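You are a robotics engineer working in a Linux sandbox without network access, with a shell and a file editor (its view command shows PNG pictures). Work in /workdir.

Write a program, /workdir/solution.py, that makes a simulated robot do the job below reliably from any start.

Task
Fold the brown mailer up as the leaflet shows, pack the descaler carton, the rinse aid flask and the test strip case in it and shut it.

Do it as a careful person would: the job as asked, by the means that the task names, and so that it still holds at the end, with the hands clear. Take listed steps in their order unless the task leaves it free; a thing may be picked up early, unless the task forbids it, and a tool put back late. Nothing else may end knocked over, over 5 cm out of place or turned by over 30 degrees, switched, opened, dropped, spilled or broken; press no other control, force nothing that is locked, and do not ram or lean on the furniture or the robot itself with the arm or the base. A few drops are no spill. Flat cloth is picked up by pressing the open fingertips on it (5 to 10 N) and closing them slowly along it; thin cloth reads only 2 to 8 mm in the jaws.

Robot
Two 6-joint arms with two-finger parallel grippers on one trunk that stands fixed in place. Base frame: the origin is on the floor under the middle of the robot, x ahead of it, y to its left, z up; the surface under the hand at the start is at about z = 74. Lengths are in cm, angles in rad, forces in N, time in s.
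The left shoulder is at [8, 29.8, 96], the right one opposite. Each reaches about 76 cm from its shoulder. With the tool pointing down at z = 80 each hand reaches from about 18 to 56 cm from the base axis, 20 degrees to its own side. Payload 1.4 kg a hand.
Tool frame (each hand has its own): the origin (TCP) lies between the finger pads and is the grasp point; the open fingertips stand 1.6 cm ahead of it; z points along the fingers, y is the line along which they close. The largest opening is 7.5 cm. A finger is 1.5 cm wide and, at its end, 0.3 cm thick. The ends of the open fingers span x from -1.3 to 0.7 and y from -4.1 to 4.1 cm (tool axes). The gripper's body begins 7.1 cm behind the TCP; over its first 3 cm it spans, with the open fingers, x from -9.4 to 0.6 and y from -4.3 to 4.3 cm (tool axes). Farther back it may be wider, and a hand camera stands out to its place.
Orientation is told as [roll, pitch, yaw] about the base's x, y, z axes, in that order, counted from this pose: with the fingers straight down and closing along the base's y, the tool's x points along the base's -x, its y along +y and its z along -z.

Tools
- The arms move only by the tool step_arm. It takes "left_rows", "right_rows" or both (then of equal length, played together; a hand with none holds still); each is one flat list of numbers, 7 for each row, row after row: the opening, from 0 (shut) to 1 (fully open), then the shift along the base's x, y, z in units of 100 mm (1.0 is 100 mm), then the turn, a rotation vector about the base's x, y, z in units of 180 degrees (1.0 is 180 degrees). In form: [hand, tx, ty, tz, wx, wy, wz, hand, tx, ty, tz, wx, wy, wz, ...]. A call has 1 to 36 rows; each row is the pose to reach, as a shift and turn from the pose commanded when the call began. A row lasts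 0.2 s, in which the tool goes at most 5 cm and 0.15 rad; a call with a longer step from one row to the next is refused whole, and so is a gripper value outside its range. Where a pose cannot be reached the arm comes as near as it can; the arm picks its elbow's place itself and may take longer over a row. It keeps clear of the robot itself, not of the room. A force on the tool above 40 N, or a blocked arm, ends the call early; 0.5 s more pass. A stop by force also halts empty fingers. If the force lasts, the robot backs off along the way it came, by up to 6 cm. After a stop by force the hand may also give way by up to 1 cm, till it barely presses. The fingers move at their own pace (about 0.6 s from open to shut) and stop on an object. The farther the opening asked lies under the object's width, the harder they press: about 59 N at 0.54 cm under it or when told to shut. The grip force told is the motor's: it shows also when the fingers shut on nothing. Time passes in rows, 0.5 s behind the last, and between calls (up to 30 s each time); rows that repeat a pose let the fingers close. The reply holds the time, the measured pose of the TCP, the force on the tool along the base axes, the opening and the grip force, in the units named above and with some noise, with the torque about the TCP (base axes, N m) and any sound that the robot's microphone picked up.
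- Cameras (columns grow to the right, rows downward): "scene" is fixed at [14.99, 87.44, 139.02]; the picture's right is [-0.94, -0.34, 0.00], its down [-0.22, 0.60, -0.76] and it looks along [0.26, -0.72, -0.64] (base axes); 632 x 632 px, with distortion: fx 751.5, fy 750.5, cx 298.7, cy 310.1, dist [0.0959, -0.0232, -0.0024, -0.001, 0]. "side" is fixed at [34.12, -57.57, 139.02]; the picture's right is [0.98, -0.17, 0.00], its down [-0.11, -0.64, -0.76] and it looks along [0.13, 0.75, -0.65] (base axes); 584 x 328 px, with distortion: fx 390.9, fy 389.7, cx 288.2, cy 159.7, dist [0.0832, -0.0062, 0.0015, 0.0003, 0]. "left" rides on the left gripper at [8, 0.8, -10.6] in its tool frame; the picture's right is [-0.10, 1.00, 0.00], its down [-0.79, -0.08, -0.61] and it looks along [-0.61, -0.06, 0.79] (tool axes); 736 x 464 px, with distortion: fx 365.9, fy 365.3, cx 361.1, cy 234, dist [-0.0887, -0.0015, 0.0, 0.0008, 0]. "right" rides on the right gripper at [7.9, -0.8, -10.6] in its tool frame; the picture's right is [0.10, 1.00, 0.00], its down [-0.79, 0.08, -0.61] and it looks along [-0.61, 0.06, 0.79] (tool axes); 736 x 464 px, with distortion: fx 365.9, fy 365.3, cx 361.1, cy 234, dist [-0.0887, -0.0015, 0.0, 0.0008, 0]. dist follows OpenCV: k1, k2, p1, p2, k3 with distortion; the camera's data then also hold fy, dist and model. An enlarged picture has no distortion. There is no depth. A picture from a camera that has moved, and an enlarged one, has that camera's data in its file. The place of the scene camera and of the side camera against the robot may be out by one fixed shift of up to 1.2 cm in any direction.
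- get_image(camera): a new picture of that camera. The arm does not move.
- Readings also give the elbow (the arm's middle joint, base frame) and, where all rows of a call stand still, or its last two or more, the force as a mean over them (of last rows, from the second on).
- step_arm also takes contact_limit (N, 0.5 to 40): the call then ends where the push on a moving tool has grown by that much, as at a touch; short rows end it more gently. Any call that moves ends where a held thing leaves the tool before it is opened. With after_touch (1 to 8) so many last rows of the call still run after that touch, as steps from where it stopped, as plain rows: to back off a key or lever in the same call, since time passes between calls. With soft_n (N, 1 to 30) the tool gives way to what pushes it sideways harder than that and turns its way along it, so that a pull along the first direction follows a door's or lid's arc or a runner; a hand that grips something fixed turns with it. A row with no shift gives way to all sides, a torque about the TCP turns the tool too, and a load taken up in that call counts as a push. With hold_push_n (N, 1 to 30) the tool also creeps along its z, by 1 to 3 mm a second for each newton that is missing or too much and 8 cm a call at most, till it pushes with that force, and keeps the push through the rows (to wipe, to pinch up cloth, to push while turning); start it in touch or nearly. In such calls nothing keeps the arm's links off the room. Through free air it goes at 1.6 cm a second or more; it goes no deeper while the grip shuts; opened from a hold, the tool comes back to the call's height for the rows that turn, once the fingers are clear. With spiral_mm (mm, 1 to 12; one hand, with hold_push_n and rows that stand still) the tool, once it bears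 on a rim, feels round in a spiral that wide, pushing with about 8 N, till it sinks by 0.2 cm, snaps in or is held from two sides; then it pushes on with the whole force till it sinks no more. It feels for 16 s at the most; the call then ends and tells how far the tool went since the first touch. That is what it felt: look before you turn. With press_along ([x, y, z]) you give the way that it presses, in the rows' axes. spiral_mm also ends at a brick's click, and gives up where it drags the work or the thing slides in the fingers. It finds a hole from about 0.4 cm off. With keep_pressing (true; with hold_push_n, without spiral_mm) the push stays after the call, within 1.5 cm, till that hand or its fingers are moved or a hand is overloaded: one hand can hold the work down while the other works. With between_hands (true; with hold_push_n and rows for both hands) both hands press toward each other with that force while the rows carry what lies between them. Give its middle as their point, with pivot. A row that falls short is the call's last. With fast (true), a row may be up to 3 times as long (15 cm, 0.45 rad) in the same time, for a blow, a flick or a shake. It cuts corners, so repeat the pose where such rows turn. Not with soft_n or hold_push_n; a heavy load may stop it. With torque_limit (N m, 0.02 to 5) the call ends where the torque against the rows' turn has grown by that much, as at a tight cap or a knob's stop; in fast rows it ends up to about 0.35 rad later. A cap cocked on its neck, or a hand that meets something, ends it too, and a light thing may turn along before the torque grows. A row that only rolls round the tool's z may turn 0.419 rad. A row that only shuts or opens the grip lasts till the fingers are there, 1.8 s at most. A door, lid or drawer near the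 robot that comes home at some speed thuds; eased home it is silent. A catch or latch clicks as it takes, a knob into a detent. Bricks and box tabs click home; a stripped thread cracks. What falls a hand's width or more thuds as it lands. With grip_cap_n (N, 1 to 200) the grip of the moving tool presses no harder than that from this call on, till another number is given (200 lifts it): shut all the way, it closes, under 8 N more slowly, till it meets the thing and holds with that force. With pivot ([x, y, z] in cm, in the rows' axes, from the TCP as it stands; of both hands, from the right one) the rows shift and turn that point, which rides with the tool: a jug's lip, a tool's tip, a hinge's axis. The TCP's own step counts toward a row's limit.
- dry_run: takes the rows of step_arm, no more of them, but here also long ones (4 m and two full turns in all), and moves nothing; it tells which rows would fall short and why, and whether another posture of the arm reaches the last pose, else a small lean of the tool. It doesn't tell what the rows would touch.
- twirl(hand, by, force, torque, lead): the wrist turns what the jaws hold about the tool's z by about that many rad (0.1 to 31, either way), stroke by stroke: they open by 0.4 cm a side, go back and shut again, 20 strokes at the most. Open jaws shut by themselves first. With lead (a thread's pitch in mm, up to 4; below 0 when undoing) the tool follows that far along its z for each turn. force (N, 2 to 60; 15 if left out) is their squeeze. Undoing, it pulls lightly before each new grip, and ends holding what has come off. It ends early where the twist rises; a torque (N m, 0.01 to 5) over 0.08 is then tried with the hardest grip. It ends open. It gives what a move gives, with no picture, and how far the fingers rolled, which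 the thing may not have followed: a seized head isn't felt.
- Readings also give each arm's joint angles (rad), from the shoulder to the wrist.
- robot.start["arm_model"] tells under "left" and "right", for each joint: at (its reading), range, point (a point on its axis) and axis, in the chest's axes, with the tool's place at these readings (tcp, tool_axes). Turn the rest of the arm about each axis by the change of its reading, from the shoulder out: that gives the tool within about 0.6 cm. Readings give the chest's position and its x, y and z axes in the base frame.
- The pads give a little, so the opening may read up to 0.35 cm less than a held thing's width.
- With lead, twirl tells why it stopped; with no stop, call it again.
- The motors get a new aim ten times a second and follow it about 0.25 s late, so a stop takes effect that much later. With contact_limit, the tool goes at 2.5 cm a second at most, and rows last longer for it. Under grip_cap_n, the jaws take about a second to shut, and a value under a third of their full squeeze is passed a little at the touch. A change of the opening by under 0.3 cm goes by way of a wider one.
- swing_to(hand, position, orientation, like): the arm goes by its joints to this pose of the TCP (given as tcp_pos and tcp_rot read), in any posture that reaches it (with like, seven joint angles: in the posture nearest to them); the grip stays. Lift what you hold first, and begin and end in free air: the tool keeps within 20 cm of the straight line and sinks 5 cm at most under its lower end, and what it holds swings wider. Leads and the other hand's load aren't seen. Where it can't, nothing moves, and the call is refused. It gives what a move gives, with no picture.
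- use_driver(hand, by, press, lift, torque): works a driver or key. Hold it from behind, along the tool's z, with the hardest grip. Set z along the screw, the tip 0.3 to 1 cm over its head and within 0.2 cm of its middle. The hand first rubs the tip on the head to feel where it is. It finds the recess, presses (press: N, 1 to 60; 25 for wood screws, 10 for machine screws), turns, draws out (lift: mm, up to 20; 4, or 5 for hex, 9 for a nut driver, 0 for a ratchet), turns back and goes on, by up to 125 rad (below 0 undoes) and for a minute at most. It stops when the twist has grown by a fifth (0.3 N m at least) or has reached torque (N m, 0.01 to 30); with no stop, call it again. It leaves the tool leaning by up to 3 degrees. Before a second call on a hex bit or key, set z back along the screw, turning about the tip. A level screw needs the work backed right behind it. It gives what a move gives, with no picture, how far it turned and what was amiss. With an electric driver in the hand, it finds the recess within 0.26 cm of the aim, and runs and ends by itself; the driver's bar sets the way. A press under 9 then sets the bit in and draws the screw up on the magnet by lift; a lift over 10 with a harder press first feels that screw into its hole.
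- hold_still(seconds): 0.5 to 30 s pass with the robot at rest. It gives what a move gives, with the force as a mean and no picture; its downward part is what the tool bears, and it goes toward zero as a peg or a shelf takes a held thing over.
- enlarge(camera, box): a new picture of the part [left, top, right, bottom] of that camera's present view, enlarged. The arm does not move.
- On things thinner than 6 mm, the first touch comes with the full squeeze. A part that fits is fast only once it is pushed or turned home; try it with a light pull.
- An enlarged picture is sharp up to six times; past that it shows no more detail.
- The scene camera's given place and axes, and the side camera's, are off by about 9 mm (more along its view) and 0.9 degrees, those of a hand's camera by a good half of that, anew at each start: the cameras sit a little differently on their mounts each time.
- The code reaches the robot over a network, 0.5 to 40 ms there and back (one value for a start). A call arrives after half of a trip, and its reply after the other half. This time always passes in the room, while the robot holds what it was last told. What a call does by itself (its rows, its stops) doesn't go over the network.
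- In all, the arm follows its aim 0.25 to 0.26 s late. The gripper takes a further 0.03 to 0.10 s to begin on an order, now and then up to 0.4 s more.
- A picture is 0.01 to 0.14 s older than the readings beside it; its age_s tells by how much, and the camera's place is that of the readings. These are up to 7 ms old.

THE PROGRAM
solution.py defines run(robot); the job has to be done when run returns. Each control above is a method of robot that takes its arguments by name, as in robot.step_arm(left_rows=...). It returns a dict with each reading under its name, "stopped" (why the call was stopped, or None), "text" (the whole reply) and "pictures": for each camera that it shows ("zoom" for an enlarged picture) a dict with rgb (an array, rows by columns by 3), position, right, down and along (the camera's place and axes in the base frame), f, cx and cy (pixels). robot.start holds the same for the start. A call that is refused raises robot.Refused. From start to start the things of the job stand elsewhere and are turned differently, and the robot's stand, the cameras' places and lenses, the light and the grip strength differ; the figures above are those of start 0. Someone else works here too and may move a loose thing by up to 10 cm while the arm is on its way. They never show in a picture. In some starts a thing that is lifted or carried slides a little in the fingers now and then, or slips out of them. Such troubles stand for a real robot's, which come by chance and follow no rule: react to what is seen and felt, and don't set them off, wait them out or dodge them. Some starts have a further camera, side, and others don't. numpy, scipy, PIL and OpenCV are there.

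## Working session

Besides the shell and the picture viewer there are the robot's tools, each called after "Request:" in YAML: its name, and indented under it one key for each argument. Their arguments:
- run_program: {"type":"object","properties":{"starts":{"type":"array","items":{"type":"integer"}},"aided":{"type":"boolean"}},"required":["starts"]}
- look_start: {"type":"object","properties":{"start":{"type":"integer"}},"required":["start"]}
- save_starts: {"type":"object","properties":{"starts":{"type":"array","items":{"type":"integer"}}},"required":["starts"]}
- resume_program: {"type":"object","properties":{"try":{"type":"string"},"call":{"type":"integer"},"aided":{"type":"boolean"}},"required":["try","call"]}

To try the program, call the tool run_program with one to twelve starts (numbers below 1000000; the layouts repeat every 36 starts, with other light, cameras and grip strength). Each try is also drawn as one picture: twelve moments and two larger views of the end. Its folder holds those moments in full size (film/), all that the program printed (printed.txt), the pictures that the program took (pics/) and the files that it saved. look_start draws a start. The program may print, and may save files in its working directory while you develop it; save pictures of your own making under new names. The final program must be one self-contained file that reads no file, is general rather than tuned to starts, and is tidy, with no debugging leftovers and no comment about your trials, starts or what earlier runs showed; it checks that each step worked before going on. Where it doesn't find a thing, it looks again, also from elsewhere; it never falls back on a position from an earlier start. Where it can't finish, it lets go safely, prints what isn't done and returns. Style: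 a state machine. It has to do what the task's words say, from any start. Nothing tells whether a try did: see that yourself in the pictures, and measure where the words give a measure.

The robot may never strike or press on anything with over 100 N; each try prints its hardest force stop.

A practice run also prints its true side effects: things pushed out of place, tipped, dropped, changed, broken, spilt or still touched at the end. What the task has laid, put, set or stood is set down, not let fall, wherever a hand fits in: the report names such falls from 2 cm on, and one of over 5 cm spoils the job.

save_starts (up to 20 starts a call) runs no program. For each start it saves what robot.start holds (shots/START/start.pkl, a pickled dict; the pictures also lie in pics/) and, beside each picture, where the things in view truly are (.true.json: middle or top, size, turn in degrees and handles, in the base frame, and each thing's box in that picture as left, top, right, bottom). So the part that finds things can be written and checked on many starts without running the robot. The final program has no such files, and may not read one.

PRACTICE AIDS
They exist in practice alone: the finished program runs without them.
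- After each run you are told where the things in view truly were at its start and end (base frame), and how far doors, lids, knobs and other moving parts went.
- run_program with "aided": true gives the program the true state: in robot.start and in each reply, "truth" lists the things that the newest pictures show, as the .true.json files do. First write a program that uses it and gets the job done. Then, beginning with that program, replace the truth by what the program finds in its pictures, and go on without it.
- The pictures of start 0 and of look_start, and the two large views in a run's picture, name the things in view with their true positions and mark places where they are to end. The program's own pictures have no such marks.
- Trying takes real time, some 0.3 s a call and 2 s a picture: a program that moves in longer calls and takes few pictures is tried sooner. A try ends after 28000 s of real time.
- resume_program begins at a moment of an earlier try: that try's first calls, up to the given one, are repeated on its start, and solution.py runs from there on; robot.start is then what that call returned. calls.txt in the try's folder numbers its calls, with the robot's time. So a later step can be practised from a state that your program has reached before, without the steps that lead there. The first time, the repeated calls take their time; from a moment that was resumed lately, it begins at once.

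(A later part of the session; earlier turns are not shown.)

```bash
cd /workdir; wc -l src/*; cat src/i_job.py
```

```text
   303 src/a_geo.py
   145 src/b_kin.py
   433 src/c_eye.py
   111 src/d_cal.py
   193 src/e_arm.py
   337 src/f_moves.py
   277 src/g_plan.py
   189 src/h_crew.py
   492 src/i_job.py
  2480 total

# ------------------------------------------------------------- state machine

SEARCH = (((30, 30, 98), (42, 38)), ((36, 26, 100), (60, 26)), ((24, 36, 102), (30, 42)), ((34, 14, 100), (52, 8)),
          ((24, 18, 102), (28, 18)))
# For each flap, the angle that is wanted of it and the one that will do after some tries.
STANDING = {'front': (72, 66), 'right wing': (86, 82), 'left wing': (96, 84), 'back': (68, 56)}
VISITS = {'inspect': 150, 'recover': 25, 'carry': 12, 'pry': 7, 'fold': 7, 'pack': 9, 'tuck_in': 8}
ITEM_GRIP = 25
PINCH = 10
SIDE_SHAPES = list(product((0, 18, 36, 52, 66), (0, 12, 28, 48, 68, 90, 112, 135)))
LID_SHAPES = ([(lid, tuck) for lid in (4, 16) for tuck in (0, 20, 40, 62)] + [(lid, 66) for lid in range(28, 130, 10)]
              + [(120, 35), (150, 106), (160, 102), (170, 94), (181, 86)])


def lone(name, angles):
    return [{name: angle} for angle in angles]


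def side_shape(side, outer, bend):
    top = max(0, bend - 30) * 0.55
    return {side + ' outer': outer, side + ' top': top, side + ' inner': bend - top}


class Job(Crew):
    """The states.  Each is a method that returns the next state, or nothing to have the work inspected."""

    def __init__(self, robot):
        super().__init__(robot)
        self.table = self.flat_room = None
        self.items, self.shifts, self.packed, self.locked = {}, Counter(), [], set()
        self.visits, self.upset, self.pinch_radius = Counter(), False, 4.55

    def work(self, state=('survey',)):
        while state != ('done',):
            self.visits[state] += 1
            if self.visits[state] > VISITS.get(state[0], 5):
                return self.give_up(state)
            state = self.step(state)
        print('The mailer is packed and shut.')

    def step(self, state):
        try:
            return getattr(self, state[0])(*state[1:]) or ('inspect',)
        except Setback as setback:
            print(f'{" ".join(state)}: {setback}')
            return 'recover',

    def recover(self):
        """Gets both hands off the work."""
        self.upset = True
        if self.laden:
            self.set_down(self.laden)
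        for hand in reversed(list(self.releases)):
            self.back_off(hand)
        return ('survey',) if self.table is None else None

    def give_up(self, state):
        try:
            self.recover()
            if self.mailer:
                self.park_both()
        except Setback as setback:
            print(setback)
        left = [name for name in ITEMS if name not in self.packed]
        print(f'Not done: the step "{" ".join(state)}" keeps failing.', f'Not packed: {", ".join(left)}.' * bool(left),
              'The mailer is not shut.')

    def inspect(self):
        """Looks at the work with both hands and names the next state."""
        self.park_both()
        doubted = self.loose_creases() if self.upset else ()
        if not self.look(HANDS, 1.5, doubted):
            for hand in HANDS:
                self.park(hand, LOOKOUTS[1 + self.visits['recover',] % 3:])
            if not self.look(HANDS, 3, doubted):
                raise Setback('the mailer is not seen clearly')
        self.upset = False
        self.note_items(self.views, [name for name in ITEMS if name not in self.packed])
        return self.next_state()

    def loose_creases(self):
        """The creases that a mishap may have bent."""
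        parts = [side + part for side in HANDS if side not in self.locked for part in (' outer', ' inner', ' front ear', ' back ear')]
        return ['front', 'back'] * (not self.locked) + parts + ['left wing', 'right wing'] * (self.mailer.lid < LID_LIES)

    def next_state(self):
        mailer = self.mailer
        if len(self.packed) == len(ITEMS):
            return self.shutting()
        for name in ITEMS:
            if name not in self.items and name not in self.packed:
                return 'find', name
        for name, frame in sorted(self.items.items(), key=lambda item: item[1].origin[0]):
            if len(self.locked) < 2 and in_the_way(name, frame, self.needed_room() + (0, 2.6, 99)[min(self.shifts[name], 2)]):
                return 'shift', name
        if mailer['back'] < 10:
            if not mailer.frame.near(self.table.flat_place, 2.5, 7):
                return ('carry',) if max(mailer[flap] for flap in HANDLES) > 70 else self.raising(first_flap(mailer)) or ('carry',)
            return self.raising('right wing') or self.raising('left wing') or ('crank',)
        if self.raising('back') and max(mailer['left back ear'], mailer['right back ear']) < 45:
            return 'crank',
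        if not mailer.frame.near(BUILDING_PLACE, 2.2, 6):
            return 'carry',
        if not self.locked and self.raising('front'):
            return self.raising('front')
        for side in ('right', 'left'):
            if mailer[side + ' outer'] < 20 and min(mailer[side + ' front ear'], mailer[side + ' back ear']) < 70:
                return 'twist_ears', side
        for side in ('right', 'left'):
            if side not in self.locked:
                return ('pry', side + ' inner') if mailer[side + ' top'] + mailer[side + ' inner'] < LIFTED else ('roll', side)
        waiting = [name for name in ITEMS if name not in self.packed]
        return 'pack', min(waiting[:-1] or waiting, key=lambda name: self.visits['pack', name])

    def needed_room(self):
        return self.flat_room if self.mailer['back'] < 10 else room_while_building(self.mailer)

    def shutting(self):
        """The state that takes the lid further toward shut."""
        mailer = self.mailer
        if mailer.lid > 175:
            return 'done',
        if mailer.lid > 135 and mailer['tuck'] > 80:
            return 'press_lid',
        if mailer.lid > LID_LIES:
            return 'tuck_in',
        if not mailer.frame.near(SHUTTING_PLACE, 3, 8):
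            return 'carry',
        return ('crease_tuck',) if mailer['tuck'] < 54 else ('tuck_in',)

    def raising(self, flap):
        """The state that takes a flap further toward standing, if it does not stand."""
        state = ('crank',) if flap == 'back' else ('pry' if self.mailer[flap] < LIFTED else 'fold', flap)
        return state if self.mailer[flap] < STANDING[flap][self.visits[state] > 2] else None

    def survey(self):
        """Finds the blank and the items, and measures the errors of the arms and their cameras against the blank."""
        for hand in HANDS:
            self.restart(hand, self.width(hand))
        views = [self.view(camera) for camera in ('scene', *HANDS)]
        for hand, view in zip(HANDS, views[1:]):
            self.calibration.fingers[hand] = fit_fingers(hand, [view])
            self.calibration.mounts[hand] = self.calibration.fingers[hand][0]
        fit = Fit(views, Mailer(find_blank(views)[0]), (2, 2, 4), np.zeros(len(NAMES)), (1, 1, 1, 2, 2, 3))
        fit.refine((16, 12, 9, 6, 4))
        self.mailer = fit.mailer()
        self.calibration.sightings, views = [], views[:1]
        for hand in HANDS:
            self.park(OTHER[hand], LOOKOUTS[2:])
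            views += self.sight_blank(hand)
        self.mailer = Mailer(self.calibration.solve(self.mailer.frame))
        for hand in HANDS:
            self.relax(hand)
        for view in views[1:]:
            view.place, view.axes = self.calibration.camera(view.hand, view.joints)
        self.park_both()
        self.note_items(views[1:])
        for name in ITEMS:
            views += [] if name in self.items else self.search(name)
        self.table = Table(views, self.mailer.outline() + [item_corners(name, frame) for name, frame in self.items.items()])
        self.flat_room = self.table.room_while_flat(self.mailer, first_flap(self.mailer))

    def sight_blank(self, hand):
        """Takes pictures of the blank from several sides for the calibration."""
        views = []
        for pose in plan_sightings(hand, self.mailer.frame.points((0, 5, 0))):
            if self.route(hand, pose):
                self.reach(hand, pose)
                view = self.view(hand)
                fit = Fit([view], self.mailer, np.zeros(3), np.zeros(len(NAMES)), (2, 2, 1, 3, 3, 5))
                fit.align(Fit.CAMERAS + np.array([0, 1, 2, 5]), (2, 2, 1, 4))
                fit.refine()
                if fit.share() > 0.7:
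                    self.calibration.add(hand, view.joints, fit)
                    views.append(view)
        if len(views) < 4:
            raise Setback(f'the {hand} hand has seen too little of the blank')
        return views

    def note_items(self, views, names=ITEMS):
        """Notes the items that the views show well, if they are new or have been moved."""
        for name in names:
            frame, quality = max((find_item(view, name) for view in views), key=lambda sighting: sighting[1])
            if quality > 0.55 and (name not in self.items or norm(frame.origin - self.items[name].origin) > 2):
                self.items[name] = frame

    def find(self, name):
        """Finds an item again that was moved or has slipped; it may have fallen into the box."""
        if self.locked:
            middle = self.mailer.frame.origin
            self.reach('right', gazing(middle + vec(-5, -4, 23), middle))
            if shows_inside(self.view('right'), name, self.mailer.frame):
                return self.packed.append(name)
        self.search(name)

    def search(self, name):
        """Looks over the table till an item is seen; returns the views that it took."""
        views = []
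        for hand, ((x, y, z), (far, aside)) in product(HANDS if name.endswith('flask') else HANDS[::-1], SEARCH):
            k = -SIGN[hand]
            pose = gazing(vec(x, k * y, z), vec(far, k * aside, TABLE))
            if ease(hand, [pose])[0] > 0 and self.route(hand, pose):
                self.reach(hand, pose)
                views.append(self.view(hand))
                self.note_items(views[-1:], [each for each in ITEMS if each not in self.items and each not in self.packed])
            if name in self.items:
                return views
        raise Setback(f'the {name} is nowhere to be seen')

    def pry(self, flap):
        """Bends a flat flap so far that its edge stays off the table."""
        _, hand, move, _ = plan_prying(self.mailer, flap)
        self.begin(hand, move)
        self.expect({flap: 12}, *lone(flap, (0, 6, 18, 24)))
        self.do(hand, move['press'], step=0.4, hold=1)
        self.arm[hand].cap = 13
        self.do(hand, move['close'], hold=4)
        self.do(hand, move['lift'], step=2, hold=8)
        self.let_go(hand, move['leave'])

    def fold(self, flap):
        """Folds the front wall or a wing well past square, so that it stays standing."""
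        (_, hand, move, swept), holder = plan_wedging(self.mailer, flap, 0.3 * ((self.visits['fold', flap] - 1) % 3))
        self.hold(holder.hand, holder.move)
        self.begin(hand, move)
        ears = {side + ' front ear': -7 for side in HANDS}
        self.expect({flap: 87, **ears} if flap == 'front' else {flap: 102}, *lone(flap, range(0, 112, 8)))
        self.do(hand, move['meet'], step=0.5, hold=1)
        self.follow(hand, move['fold'] + move['fold'][-1:])
        self.wait(10 if flap == 'front' else 6)
        self.let_go(hand, move['back'] + move['leave'])
        self.let_go(holder.hand)

    def carry(self):
        """Takes the mailer by a standing flap to the place where the next steps are done."""
        goal = BUILDING_PLACE if self.mailer['back'] > 10 else self.table.flat_place
        goal = SHUTTING_PLACE if len(self.packed) == len(ITEMS) else goal
        (_, hand, move, _), frames, handle = plan_carrying(self.mailer, carrying_frames(self.mailer, goal, self.table.far))
        self.go_over(hand, move, self.mailer.frame)
        self.park(OTHER[hand], avoid=ease(hand, [frame.pose(move['shut'][0]) for frame in frames])[1])
        self.begin(hand, move)
        self.shut_on(hand, move['shut'])
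        if handle in HANDLES:
            self.expect({handle: self.mailer[handle] - 4}, *lone(handle, range(64, 112, 8)))
        grip = move['shut'][0]
        self.play({hand: [frame.pose(grip.raised(0.4)) for frame in [self.mailer.frame] + frames[1:]] + [frames[-1].pose(grip)]},
                  swing=7.4, hold=1)
        self.mailer = self.mailer.moved(frames[-1])
        self.settle(hand)
        self.let_go(hand, move['leave'])

    def crank(self):
        """Folds the back wall."""
        (_, hand, move, _), holder = plan_cranking(self.mailer)
        self.hold(holder.hand, holder.move)
        self.begin(hand, move)
        self.shut_on(hand, move['shut'])
        self.expect({'back': 77, 'lid': -84, 'left back ear': -12, 'right back ear': -12, 'right wing': 96},
                    *({'back': angle, 'lid': -angle * 1.1} for angle in range(0, 90, 10)))
        self.do(hand, move['fold'], step=1)
        self.wait(10)
        self.do(hand, move['back'], step=1)
        self.let_go(hand, move['leave'])
        self.let_go(holder.hand)

    def twist_ears(self, side):
        """Turns the two ears of one side in."""
        k = SIGN[side]
        self.hold(OTHER[side], holding((-k * 20.5, 0), -k * X, -10))
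        for j, wall in ((1, 'back'), (-1, 'front')):
            ear = f'{side} {wall} ear'
            if self.mailer[ear] < 70:
                move = ear_twisting(k, j, self.mailer[wall], self.mailer[ear])
                self.begin(side, move)
                self.shut_on(side, move['shut'])
                self.expect({ear: 90}, *lone(ear, range(0, 110, 12)))
                self.do(side, move['fold'], swing=7.4)
                self.wait(6.5 + 1.5 * j)
                self.do(side, move['back'], swing=7.4)
                self.let_go(side, move['leave'])
        self.let_go(OTHER[side])

    def roll(self, side):
        """Rolls a side wall over the ears and presses its tabs into the slots."""
        k, other, clicks = SIGN[side], OTHER[side], self.clicks
        if other in self.locked:
            self.hold(other, wall_gripping(-k, 0, 4, SIDE_LEAN, 12))
        else:
            self.hold(other, propping(-k, self.mailer['back'], self.mailer[other + ' back ear']))
            self.expect({'back': PROPPED})
        move = side_rolling(k, self.mailer[side + ' outer'], self.mailer[side + ' top'] + self.mailer[side + ' inner'])
        self.begin(side, move)
        self.expect(side_shape(side, 90, 180), *(side_shape(side, *shape) for shape in SIDE_SHAPES))
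        self.do(side, move['meet'], step=0.5, hold=1)
        self.do(side, move['sweep'] + move['bend'], step=1)
        if self.error(side)[2] < -1.3:
            raise Setback(f'the {side} inner wall does not go down')
        self.do(side, move['press'], step=1)
        self.wait(6)
        self.do(side, move['upright'])
        self.lock(side, move['leave'])
        if self.clicks > clicks:
            self.locked.add(side)
        self.let_go(other)

    def lock(self, side, leave):
        """Squeezes a rolled wall and draws it down; if its tabs do not click, presses on its top."""
        clicks, lock, seat = self.clicks, side_locking(SIGN[side], 14), side_seating(SIGN[side])
        self.do(side, lock['shut'], hold=2)
        if not 0.6 < self.width(side) < 1.7:
            raise Setback(f'the {side} wall is not in the jaws')
        self.arm[side].cap = 12
        self.do(side, lock['loosen'], hold=2)
        self.do(side, lock['slide'], step=0.3)
        self.do(side, lock['open'], step=1.5)
        self.arm[side].cap = FULL_GRIP
        self.do(side, leave, step=1.5)
        if self.clicks == clicks and self.look([side]) and self.mailer[side + ' outer'] > 80:
            self.do(side, seat['over'] + seat['down'], hold=2, free=True)
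            self.settle(side)
            self.do(side, seat['press'], step=0.4, hold=2)
            self.do(side, seat['leave'], hold=1)
        self.releases.pop(side)

    def over_item(self, name, hand, move):
        """Takes the hand down to an item, with a look from above and one from close by; returns the item's frame."""
        planned = self.items.pop(name)
        self.go_over(hand, move, planned)
        frame = follow_item(self.view(hand), name, planned)
        if frame is None:
            raise Setback(f'the {name} is not under the hand')
        for path, step in ((move['near'], 2), (move['down'], 0.6)):
            self.items[name] = frame
            if not frame.near(planned, 3, 15):
                raise Setback(f'the {name} lies elsewhere now')
            self.releases[hand] = frame.poses(move['over'])
            self.play({hand: frame.poses([move['near'][0]] + path)}, step=step, hold=1, free=True)
            if path is move['near']:
                frame = follow_item(self.view(hand), name, frame) or frame
        self.settle(hand)
        return frame

    def pick(self, name, hand, move):
        grip = self.over_item(name, hand, move).pose(move['shut'][0])
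        self.arm[hand].cap = ITEM_GRIP
        self.play({hand: [grip]}, hold=6)
        self.laden = hand
        del self.items[name]
        self.check_load(name, hand)
        self.play({hand: [grip.raised(3.2)]}, step=1.2)
        self.check_load(name, hand)

    def check_load(self, name, hand):
        if abs(self.width(hand) - ITEMS[name][0][1]) > 0.9:
            raise Setback(f'the {name} is not in the jaws')

    def set_down(self, hand):
        """Lowers what the jaws hold till it bears on something, and lets go."""
        while self.width(hand) > 1 and self.goal(hand).place[2] > TABLE + 1.3:
            if self.bearing(hand) or self.error(hand)[2] < -0.35:
                break
            self.play({hand: [self.goal(hand).raised(-0.4)]})
        pose = self.goal(hand).raised(max(0, -self.error(hand)[2])).opened(min(FULL_WIDTH, self.width(hand) + 0.9))
        self.arm[hand].cap, self.laden = FULL_GRIP, None
        self.releases.pop(hand, None)
        self.play({hand: [pose] * 4 + [pose.raised(max(7, TABLE + 11.5 - pose.place[2]))]}, step=1.5)

    def room_beside(self, name):
        """For each cell, how far it lies from the other items."""
        return room_map([item_rim(other, frame) for other, frame in self.items.items() if other != name])

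    def shift(self, name):
        """Puts an item where it is out of the way and can be packed from."""
        frame, room = self.items[name], self.needed_room()
        grips = plan_picking(name, frame, self.mailer)
        if not grips:
            return 'drag', name
        plan = plan_shifting(name, frame, grips, self.table, room, self.room_beside(name))
        if plan:
            (_, hand, move, _), spot = plan
            self.pick(name, hand, move)
            grip = spot.pose(move['shut'][0])
            self.reach(hand, grip.raised(3.2))
            self.check_load(name, hand)
            self.play({hand: [grip.raised(0.5)]}, step=0.6, hold=1, free=True)
            self.items[name] = spot
            self.shifts[name] += 1
            self.set_down(hand)
        else:
            self.shifts[name] += 1

    def drag(self, name):
        """Pulls an item nearer that lies too far off to be gripped."""
        _, hand, move, _ = plan_dragging(name, self.items[name], self.mailer, self.room_beside(name))
        frame = self.over_item(name, hand, move)
        del self.items[name]
        self.play({hand: frame.poses(move['pull'])}, step=1.2)
        self.releases[hand] = frame.poses(move['leave'])
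        self.let_go(hand)

    def pack(self, name):
        """Lays an item in the box, on those that are there already."""
        floor = CARD + sum(ITEMS[each][0][2] for each in self.packed)
        plans = plan_packing(name, self.items[name], self.mailer, floor)
        if not plans:
            return ('shift', name) if self.visits['pack', name] > 1 else None
        (_, hand, move, _), (_, _, laying, _) = plans[0]
        self.pick(name, hand, move)
        self.go_over(hand, {'over': laying['beside'] + laying['over']}, self.mailer.frame)
        self.check_load(name, hand)
        self.do(hand, laying['over'], step=2, hold=1, free=True)
        self.settle(hand)
        self.check_load(name, hand)
        self.do(hand, laying['down'], step=0.6, hold=1, free=True)
        self.set_down(hand)
        if shows_inside(self.view(hand), name, self.mailer.frame):
            self.packed.append(name)

    def expect_lid(self, lid, tuck):
        wall = self.mailer['back']
        self.expect({'lid': lid - wall, 'tuck': tuck}, *({'lid': lid - wall, 'tuck': tuck} for lid, tuck in LID_SHAPES))

    def begin_at_lid(self, make, what):
        """Begins a move of the left hand that is made to fit the lid as it stands at the last look; returns its lean and the move."""
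        lean, move = plan_lid(self.mailer, make, what)
        self.approach('left', move)
        move = make(self.mailer['back'], self.mailer.lid, self.mailer['tuck'], lean)
        self.descend('left', move)
        return lean, move

    def crease_tuck(self):
        """Bends the tuck flap, so that a fingertip can get behind it."""
        _, move = self.begin_at_lid(tuck_creasing, 'bend the tuck flap')
        self.shut_on('left', move['shut'])
        self.expect_lid(16, 64)
        self.do('left', move['fold'], step=1.2, swing=7.4)
        self.wait(8)
        self.do('left', move['back'], step=1.2, swing=7.4)
        self.let_go('left', move['leave'])

    def tuck_in(self):
        """Pinches the tuck flap against the wings, swings the lid till the flap is inside the front wall, and presses it shut."""
        if self.mailer.lid < LID_LIES:
            self.hold('right', wall_gripping(1, -2.3, 4.9, 42, 7))
        lean, move = self.begin_at_lid(partial(corner_pinching, radius=self.pinch_radius), 'pinch the lid')
        self.expect_lid(88, 66)
        self.arm['left'].cap = PINCH
        self.follow('left', move['fold'])
        if norm(self.error('left')) > 1.5:
            raise Setback('the fingers are not astride the lid')
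        self.do('left', move['shut'], hold=5)
        self.check_pinch(4.2)
        if 'right' in self.releases:
            self.let_go('right')
        self.park('right')
        self.follow('left', self.pinching(move['swing']), lid_hinge(self.mailer['back']))
        self.check_pinch(2.8)
        frame, move = self.mailer.frame, lid_pressing(self.mailer['back'], TUCKED_IN, self.width('left'), lean)
        slid = (frame.local(self.pose('left').place) - move['lift'][0].place) * Y
        self.mailer = self.mailer.moved(Frame(*frame.points(slid)[:2], frame.yaw))
        self.follow('left', move['lift'][1:])
        self.press_home(move)

    def pinching(self, path):
        """The poses of a path, for as long as the pinch holds."""
        for pose in path:
            self.check_pinch(3.3)
            yield pose

    def check_pinch(self, least):
        """If the pinch is too deep or too shallow, the next one is made to allow for it."""
        if not least < self.width('left') < 6.1:
            self.pinch_radius = np.clip(self.pinch_radius + (0.5 if self.width('left') < 6 else -0.6), 3.5, 5.5)
            raise Setback('the pinch on the lid does not hold')

    def press_lid(self):
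        """Presses home a lid whose tuck flap is in already."""
        _, move = self.begin_at_lid(lambda wall, lid, _, lean: lid_pressing(wall, lid, 3, lean), 'press the lid')
        self.press_home(move)

    def press_home(self, move):
        self.expect_lid(181, 86)
        self.arm['left'].bias = np.zeros(6)
        self.do('left', move['press'], step=0.5)
        self.play({'left': [self.goal('left').moved(-self.error('left') * (1, 1, 0))]})
        self.wait(30 if self.visits['press_lid',] else 12)
        self.let_go('left', move['leave'])


def run(robot):
    Job(robot).work()
```

```bash
cd /workdir; cat src/f_moves.py
```

```text
# --------------------------------------------------------------------- moves
# A move is a dict of named paths in the mailer's frame.  It begins with 'over', a
# pose in free air from which the hand looks once more, and ends with 'leave'.
# k is +1 for the right side and -1 for the left.

# For each flap that is lifted from the table: a point on its crease, the way to its
# free edge, its length and the crease's stiffness in N m per rad.
FLAPS = {
    'front': (vec(0, -HALF_DEPTH, 0), -Y, WALL, 0.38),
    'right wing': (vec(8.72, 18.3, 0), X, 6.0, 0.19),
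    'left wing': (vec(-8.72, 18.3, 0), -X, 6.0, 0.19),
    'right inner': (vec(17.41, 0, 0), X, 6.89, 0.2),
    'left inner': (vec(-17.41, 0, 0), -X, 6.89, 0.2),
}
SIDE_LEAN = 22
PROPPED = 87
LOWEST_SLOPE = 27
LID_LIES = 45
TUCKED_IN = 160
CRANK_HOLD = (-5.5, -2.4)


def key_poses(move):
    return [path[i] for path in move.values() for i in sorted({0, len(path) // 2, len(path) - 1})]


def crease_moment(stiffness, angle):
    return stiffness * (0.47 * angle + 5) * DEG


def gazing(place, target):
    """The pose at a place from which the hand's camera has a clear view of a target."""
    axes = DOWN
    for _ in range(3):
        sight = target - (place + axes @ vec(8, 0, -10.6))
        axes = aim(sight, Z) @ turn(Y, 21)
    return Pose(place, axes, FULL_WIDTH)


def holding(spot, tail, lean, width=FULL_WIDTH, push=25, brace=0 * X):
    """Fingertips pin a flat panel to the table; `brace` slants the push."""
    def at(up, force=0):
        return tips_at(vec(*spot, CARD + up), -Z, tail, width, force * (brace - Z), lean=lean)

    return {'over': [at(9)], 'down': [at(0.8)], 'press': [at(0, 3), at(0, 3), at(0, push)], 'leave': [at(0), at(1.5), at(10)]}


def prying(flap, along, tail, lean, top):
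    """One fingertip pins a flap near its crease and the other scrapes up to its edge; then the hand tips it up."""
    hinge, outward, length, _ = FLAPS[flap]
    inset = max(length + 0.7 - FULL_WIDTH, -0.5)
    wide = length + 0.7 - inset
    pin = hinge + along * cross(Z, outward) + inset * outward + CARD * Z

    def at(angle, width, up=0.0, push=0, on_edge=0.0):
        force = push * (0.22 * sin(lean) * tail - Z)
        pose = tips_at(pin + up * Z, -way(outward, angle + 90), tail, width, force, -outward, lean)
        pose.torque += cross(0.07 * outward, -on_edge * Z)
        return pose

    def pinched(angle, on_edge):
        span = length - inset * cos(angle)
        return at(angle, span, 0, 21, on_edge).opened(span - 1)

    return {'over': [at(-2, wide, 6)],
            'down': [at(-2, wide, 0.9)],
            'press': [at(-2, wide, 0, 3), at(-2.3, wide, 0, 21, 2)],
            'close': [pinched(-2.3, 2)],
            'lift': [pinched(angle, -angle / 20) for angle in np.linspace(0, top, 5)[1:]],
            'leave': [at(top, FULL_WIDTH, 0, 21), at(top, FULL_WIDTH, 0.3, 2), at(top - 4, FULL_WIDTH, 2),
                      at(top / 2, FULL_WIDTH, 6)]}


def wedging(flap, along, tail, lean, tilt, rest, top, lower):
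    """A finger goes under a flap's raised edge, lifts it and pushes it over to the angle `top`."""
    hinge, outward, length, stiffness = FLAPS[flap]
    shut = tilt > 22
    hinge = hinge + along * cross(Z, outward) + 0.3 * shut * outward
    radius, full, slope = length - 1.2, 0.0 if shut else FULL_WIDTH, 90 - tilt

    def on_face(angle, radius, width, force=(0, 0, 0)):
        point = hinge + radius * way(outward, angle) + CARD / 2 * (Z + way(outward, angle - 90) * min(1, angle / 60))
        return tips_at(point, -way(outward, slope), tail, width, force, outward, lean)

    def at(angle):
        push = crease_moment(stiffness, angle) * 100 / (length if angle < slope else radius)
        inward = np.interp(angle, (30, 70, 100, 140), (5.5, 3, 2.5, 1))
        force = (push * way(outward, angle + 90) - inward * way(outward, angle)) * (angle > rest - 3)
        width = np.interp(angle, (20, 80), (full, 0.4 * full))
        if angle >= slope:
            return on_face(angle, radius, width, force)
        bite = np.interp(angle, (35, 70), ((length * sin(10) - 0.3 + lower) / sin(slope - 12 * shut), 1.2))
        point = hinge + CARD / 2 * Z + length * way(outward, angle) - bite * way(outward, slope - 12 * shut)
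        return tips_at(point, -way(outward, slope), tail, width, force, outward, lean)

    start = max(rest, 9)
    beside = on_face(0, length + 1, full).raised(0.3 - lower) if rest < 22 else at(start).shifted(1.5 * outward)
    return {'over': [beside.raised(6)],
            'down': [beside],
            'meet': [at(start).loaded(), at(start)],
            'fold': [at(angle) for angle in np.linspace(start, top, int((top - start) / 11) + 2)[1:]],
            'back': [at(angle) for angle in np.linspace(top, 98, 4)[1:]] + [at(88).loaded()],
            'leave': [at(88).drawn(6.5).opened(4.5)]}


def gripping(point, fingers, tail, lean, width=4.0):
    """The jaws come down on either side of a standing panel and shut on it."""
    grip = tips_at(point, fingers, tail, lean=lean)
    return {'over': [grip.drawn(6.5).opened(width)], 'down': [grip.opened(width)], 'shut': [grip],
            'leave': [grip, grip.opened(3), grip.opened(3), grip.drawn(6.5).opened(3)]}


def flap_gripping(mailer, flap, along, angle, end, lean):
    """The jaws near the edge of a standing flap, as if it stood at this angle; the tail points to one end of its crease."""
    hinge, outward, length, _ = FLAPS[flap]
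    local, i, across = mailer.moved(Frame(0, 0, 0)), INDEX[flap], cross(Z, outward)
    point = local.origins[i] + local.axes[i] @ (hinge + along * across + (length - 2.4) * outward) - TABLE * Z
    axes = local.folded({flap: angle}).axes[i]
    return gripping(point, -axes @ outward, axes @ across * end, lean)


def cranking(lean, wall_rest, lid_rest):
    """The hand carries the level lid up and forward by its right wing, which folds the back wall."""
    stem = way(X, 95)
    flat = gripping(vec(8.72, 16.3, CARD / 2) + 2.0 * stem, -stem, Y, lean, 4.5)

    def carried(pose, wall, lid):
        return pose.turned(turn(X, lid), lid_hinge(0), lid_hinge(wall) - lid_hinge(0))

    def at(wall, lid, down, effort):
        force = 9.0 * effort * way(Y, wall + 90) - down * way(Y, wall)
        torque = vec(-0.29 * effort, 0, (CRANK_HOLD[0] - 8.72) / 100 * force[1])
        return carried(flat['shut'][0], wall, lid).loaded(force, at=lid_hinge(wall) + 8.72 * X, torque=torque)

    stages = ((15, 0, 0, 0.3), (30, 0, 0, 0.48), (50, 0, 0, 0.7), (70, 0, 2, 0.9), (90, 0, 4, 1),
              (110, 3, 5, 1.05), (125, 6, 5, 1.1), (136, 9, 4, 1.12), (145, 11, 3, 1.17))
    last = at(86, 4, 0, 0)
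    return {**{name: [carried(flat[name][0], wall_rest, lid_rest)] for name in ('over', 'down', 'shut')},
            'fold': [at(*stage) for stage in stages if stage[0] > 1.3 * wall_rest + 8],
            'back': [at(*stage) for stage in ((132, 10, 3, 0.75), (118, 8, 2, 0.5), (104, 6, 1, 0.3), (88, 4, 0, 0.1))],
            'leave': [last.opened(3.75), last.opened(3.75), last.drawn(7).opened(3.75)]}


def ear_pose(k, j, wall, ear, lean, width=0.0, radius=3.4, height=4.6, facing=None):
    """The jaws astride an ear from above; j is +1 for the back wall and -1 for the front."""
    def along(wall, ear):
        return k * X * cos(ear) + way(j * Y, wall + 90) * sin(ear)

    point = vec(k * 9.49, j * HALF_DEPTH, CARD / 2) + radius * along(wall, ear) + height * way(j * Y, wall)
    upright = max(wall, 84)
    return tips_at(point, -way(j * Y, upright), -j * along(upright, ear if facing is None else facing), width, lean=lean)


def ear_twisting(k, j, wall, rest):
    """The hand grips an ear from above and turns it well past square."""
    top, lean, start, width = (149, 30, max(rest, 0), 3.4) if j > 0 else (155, 0, max(rest, 22), 4.6)

    def at(ear, effort):
        return ear_pose(k, j, 89, ear, lean).loaded(torque=j * k * -effort * crease_moment(0.128, ear) * way(j * Y, 89))

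    first = ear_pose(k, j, wall, rest, lean, width, 3.2, facing=start).shifted(0.2 * (j < 0) * (rest < 22) * -Y)
    free = ear_pose(k, j, 89, 92, lean, 1.9)
    astride = first.shifted(2 * way(j * Y, wall))
    return {'over': [astride.raised(5)],
            'down': [astride, first],
            'shut': [ear_pose(k, j, max(wall, 82), start + 8, lean, width) for width in (2.25, 0)],
            'fold': [at(ear, 1) for ear in np.linspace(start + 20, top, 12)],
            'back': [at(ear, (ear - 90) / 70) for ear in np.linspace(top, 92, 6)[1:]],
            'leave': [free, free, free.raised(7)]}


def propping(k, wall, ear):
    """The hand holds a back ear and turns it so that the back wall stands upright."""
    grip = ear_pose(k, 1, wall, ear, SIDE_LEAN, height=4.4)
    held = grip.turned(turn(X, PROPPED - wall), vec(0, HALF_DEPTH, CARD / 2))
    free = held.opened(2.25)
    return {'over': [grip.opened(3).raised(7)], 'down': [grip.opened(3)], 'shut': [grip],
            'press': [held, held.loaded(-14 * Z)], 'leave': [held, free, free, free.raised(8)]}


def wall_gripping(k, y, height, lean, push):
    """The hand grips a finished side wall and presses it to the table."""
    move = gripping(vec(k * 9.48, y, height), -Z, Y, lean, 3.0)
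    grip = move['shut'][0]
    move['press'] = [grip.loaded(-push * Z, at=vec(k * 9.48, y, height))]
    return move


def fork(k, x, z, tilt, width, inward=0, down=0):
    """The tip of the outer finger at (x, z), with the hand tilted outward, bearing on the side wall's top."""
    pose = tips_at(vec(k * x, -0.4, z), -way(k * X, 90 - tilt), Y, width, jaw=k * X, lean=SIDE_LEAN)
    return pose.loaded(vec(-k * inward, 0, -down), at=vec(k * 9.4, -0.4, 7))


def side_rolling(k, outer, bend):
    """The fingers lift a side wall by its edge, push it upright, sweep its inner half in over the ears and press its top down.

    `outer` is the angle of the outer wall and `bend` that between it and the inner wall.
    """
    outward = k * X

    def edge(outer, bend):
        return (vec(k * 10.12, -0.4, CARD / 2) + WALL * way(outward, outer) + 0.68 * way(outward, outer + bend / 2)
                + 6.89 * way(outward, outer + bend) + CARD / 2 * way(outward, outer + bend - 90))

    def lifting(outer, more, preload):
        force = 1.0 * way(outward, outer + bend + more + 90) - preload * way(outward, outer + (bend + more) / 2)
        bite = np.interp(bend, (12, 40), (0.9, 1.8)) * way(outward, max(70, outer + bend + more))
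        return tips_at(edge(outer, bend + more) - bite, -way(outward, 58), Y, 0, force, lean=SIDE_LEAN)

    def leading(x, z, inward=0, down=0):
        return fork(k, x + 3 * cos(45), z - 3 * sin(45), 45, 3, inward, down)

    if outer > 16:
        start = meet = leading(max(18, k * edge(outer, bend)[0] + 1.5), 6.5)
        lift = []
    else:
        meet = lifting(0, 0, 2.5)
        start = meet.shifted(1.4 * outward - 0.1 * Z)
        lift = [lifting(*stage) for stage in ((4, 12, 2), (12, 19, 1), (22, 22, 0.7), (33, 23, 0.5), (46, 22, 0.5))]
    return {'over': [start.raised(6)],
            'down': [start],
            'meet': [meet],
            'sweep': lift + [leading(*stage) for stage in (
                (18, 7), (15, 7.3, 1.5), (12, 8.7, 2), (9.3, 8.8, 3, 0.5), (8.5, 8.4, 5, 4), (7.9, 7.9, 4, 6))],
            'bend': [fork(k, 10, z, 45, 3, 2, down) for z, down in ((5, 8), (4.2, 10))],
            'press': [fork(k, 10, z, 45, 3, 2, down) for z, down in ((3.5, 14), (3.4, 17))],
            'upright': [fork(k, 10, 3.6, 24, 3.2, 1, 2), fork(k, 10.6, 2.8, -8, 3.2)],
            'leave': [fork(k, 11, 2.4, 0, 2.8), fork(k, 11, 9.5, 0, 2.8)]}


def side_locking(k, push):
    """The jaws shut on a rolled side wall and slide down it till its tabs snap into the slots."""
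    def at(x, z, down=0, width=0.0):
        return fork(k, x, z, -8, 1.6, 0, down).opened(width)

    return {'shut': [at(10.6, 2.8, 4)], 'loosen': [at(10.6, 2.6, 7)], 'slide': [at(10.7, 1.7, push)],
            'open': [at(10.7, 1.7, 0, width) for width in np.linspace(0.6, 2.3, 9)]}


def side_seating(k):
    """Shut fingertips press a side wall's top home."""
    def at(z, push=0):
        return tips_at(vec(k * 9.3, -0.4, z), -Z, Y, 0, -push * Z, lean=SIDE_LEAN)

    return {'over': [at(10)], 'down': [at(8.2)], 'press': [at(7.5, 3), at(7.3, 17)], 'leave': [at(7.3), at(12)]}


def item_grip(name, end, lean, skew=0, along=0):
    """In an item's own frame, the jaws across it; the gripper's long side points to the given end."""
    size = ITEMS[name][0]
    grip = tips_at(vec(-end * (along + lean / 25), 0, size[2] - 1.25), -Z, turn(Z, skew) @ X * end, lean=max(lean, 0))
    grip = grip.turned(turn(grip.axes[:, 1], -min(lean, 0)), grip.place + 1.3 * grip.axes[:, 2])
    wide = grip.opened(FULL_WIDTH)
    return {'over': [wide.drawn(4).raised(3.2)], 'near': [wide.raised(2.2)], 'down': [wide], 'shut': [grip]}


def dragging(name, toward, slope, distance):
    """In an item's own frame, two fingertips reach behind it and pull it in the given direction."""
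    behind = np.abs(toward) @ ITEMS[name][0] / 2 + 1.9
    hook = tips_at(-behind * toward + 0.6 * Z, -way(toward, slope), Z, 3.0)
    pulled = hook.shifted(distance * toward)
    return {'over': [hook.shifted(2 * toward + 6 * Z)], 'near': [hook.raised(3)], 'down': [hook],
            'pull': [hook.toward(pulled, 0.5), pulled], 'leave': [pulled.shifted(-toward + Z), pulled.raised(7)]}


def lid_hinge(wall):
    return vec(0, HALF_DEPTH, CARD / 2) + WALL * way(Y, wall)


def lid_point(wall, lid, tuck=0, radius=0, out=0):
    """A point on the tuck flap, or with a radius below 0 on the lid; `lid` is the lid's angle to the table."""
    return lid_hinge(wall) + LID_DEPTH * way(Y, lid) + radius * way(Y, lid + tuck) + out * way(Y, lid + tuck - 90)


def tuck_creasing(wall, rest, tuck_rest, lean):
    """The jaws take the tuck flap by its free edge and bend it well past square."""
    def at(lid, tuck, width=0.0, effort=0.0):
        pose = tips_at(lid_point(wall, lid, tuck, 3.7), -way(Y, max(LOWEST_SLOPE, lid + tuck)), X, width, lean=lean)
        return pose.loaded(-0.6 * effort * way(Y, lid + 90), at=lid_point(wall, lid), torque=0.2 * effort * X)

    first, last = at(rest, tuck_rest, 5), at(max(rest, 17), 64, 3)
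    before = first.shifted(4.5 * way(Y, rest + tuck_rest))
    return {'over': [before.raised(4)],
            'down': [before, first],
            'shut': [at(rest + 3, max(tuck_rest, 10), 2.5), at(rest + 5, max(tuck_rest, 17))],
            'fold': [at(*stage) for stage in ((16, 45, 0, 0.7), (21, 67, 0, 0.9), (24, 90, 0, 1), (26, 113, 0, 1.1))],
            'back': [at(22, 88, 0, 0.5), last.opened(0)],
            'leave': [last, last, last.drawn(6)]}


def corner_pinching(wall, rest, tuck_rest, lean, radius):
    """One fingertip bends the tuck flap in till it meets the wings and the other closes on the lid behind it.

    Held so, at this radius from their corner, they are swung till the flap is inside the front wall.
    """
    def at(lid, tuck, spare, effort, out=CARD / 2):
        slope = max(LOWEST_SLOPE, lid + max(tuck, 88) / 2 - 90)
        point, back, outside = lid_point(wall, lid, tuck, radius, out), way(Y, slope - 90), way(Y, lid - 90)
        span = (lid_point(wall, lid, out=CARD / 2) - point) @ outside / max(0.05, back @ outside)
        pose = tips_at(point, -way(Y, slope), X, min(FULL_WIDTH, span + spare), jaw=-back, lean=lean)
        return pose.loaded(effort * push(lid, point), at=point)

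    def push(lid, point):
        """A force at a point that bends the lid's crease and keeps the fingers on the corner."""
        lever = (point - lid_hinge(wall)) * (0, 1, 1)
        moment, inward = np.interp(lid - rest, (-25, 0, 25, 140), (-9, 2, 11, 16)), np.interp(lid, (110, TUCKED_IN), (4, 0.5))
        return (moment * cross(X, lever) / norm(lever) - inward * lever) / norm(lever)

    def swung(lid):
        pose = pinch.turned(turn(X, lid - top), lid_hinge(wall))
        tips = pose.place + 1.6 * pose.axes[:, 2]
        return pose.loaded(push(lid, tips), at=tips).opened(2.6)

    top = np.clip(rest + 25, 66, 92)
    first, pinch = at(rest, tuck_rest, 1.5, 0, 1.0), at(top, 115, 0, 1).opened(3.8)
    stages = ((0.2, 5, 0.22, 1.2), (0.46, 6, 0.5, 1.2), (0.74, 4, 0.76, 0.9), (1, 0, 1, 0.5))
    return {'over': [first.drawn(5)],
            'down': [first],
            'fold': [at(rest + (top - rest) * part + ahead, tuck_rest + (112 - tuck_rest) * bent, spare, bent)
                     for part, ahead, bent, spare in stages],
            'shut': [pinch],
            'swing': [swung(lid) for lid in np.linspace(top, TUCKED_IN, int((TUCKED_IN - top) / 17) + 2)[1:]]}


def lid_pressing(wall, rest, pinch, lean):
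    """From a pinch of this width, the finger on the tuck flap lifts off and the one on the lid presses it home."""
    def at(lid, slope, width, push, out=CARD / 2):
        point = lid_point(wall, lid, 0, -0.93 * pinch, out)
        return tips_at(point, -way(Y, slope), X, width, -push * Z, Y, lean)

    return {'over': [at(rest, 90, FULL_WIDTH, 0, 6)],
            'down': [at(rest, 90, FULL_WIDTH, 0, 1)],
            'lift': [at(rest, rest - 33, pinch, 0), at(rest + 1, 114, pinch + 0.35, 4), at(rest + 2, 100, pinch + 0.35, 5),
                     at(rest + 5, 90, pinch + 1, 5)],
            'press': [at(min(175, rest + 8), 90, FULL_WIDTH, 5), at(175, 90, FULL_WIDTH, 6), at(180, 90, FULL_WIDTH, 8), at(181, 90, FULL_WIDTH, 11)],
            'leave': [at(180, 90, FULL_WIDTH, 0, out) for out in (0.3, 2, 8)]}
```

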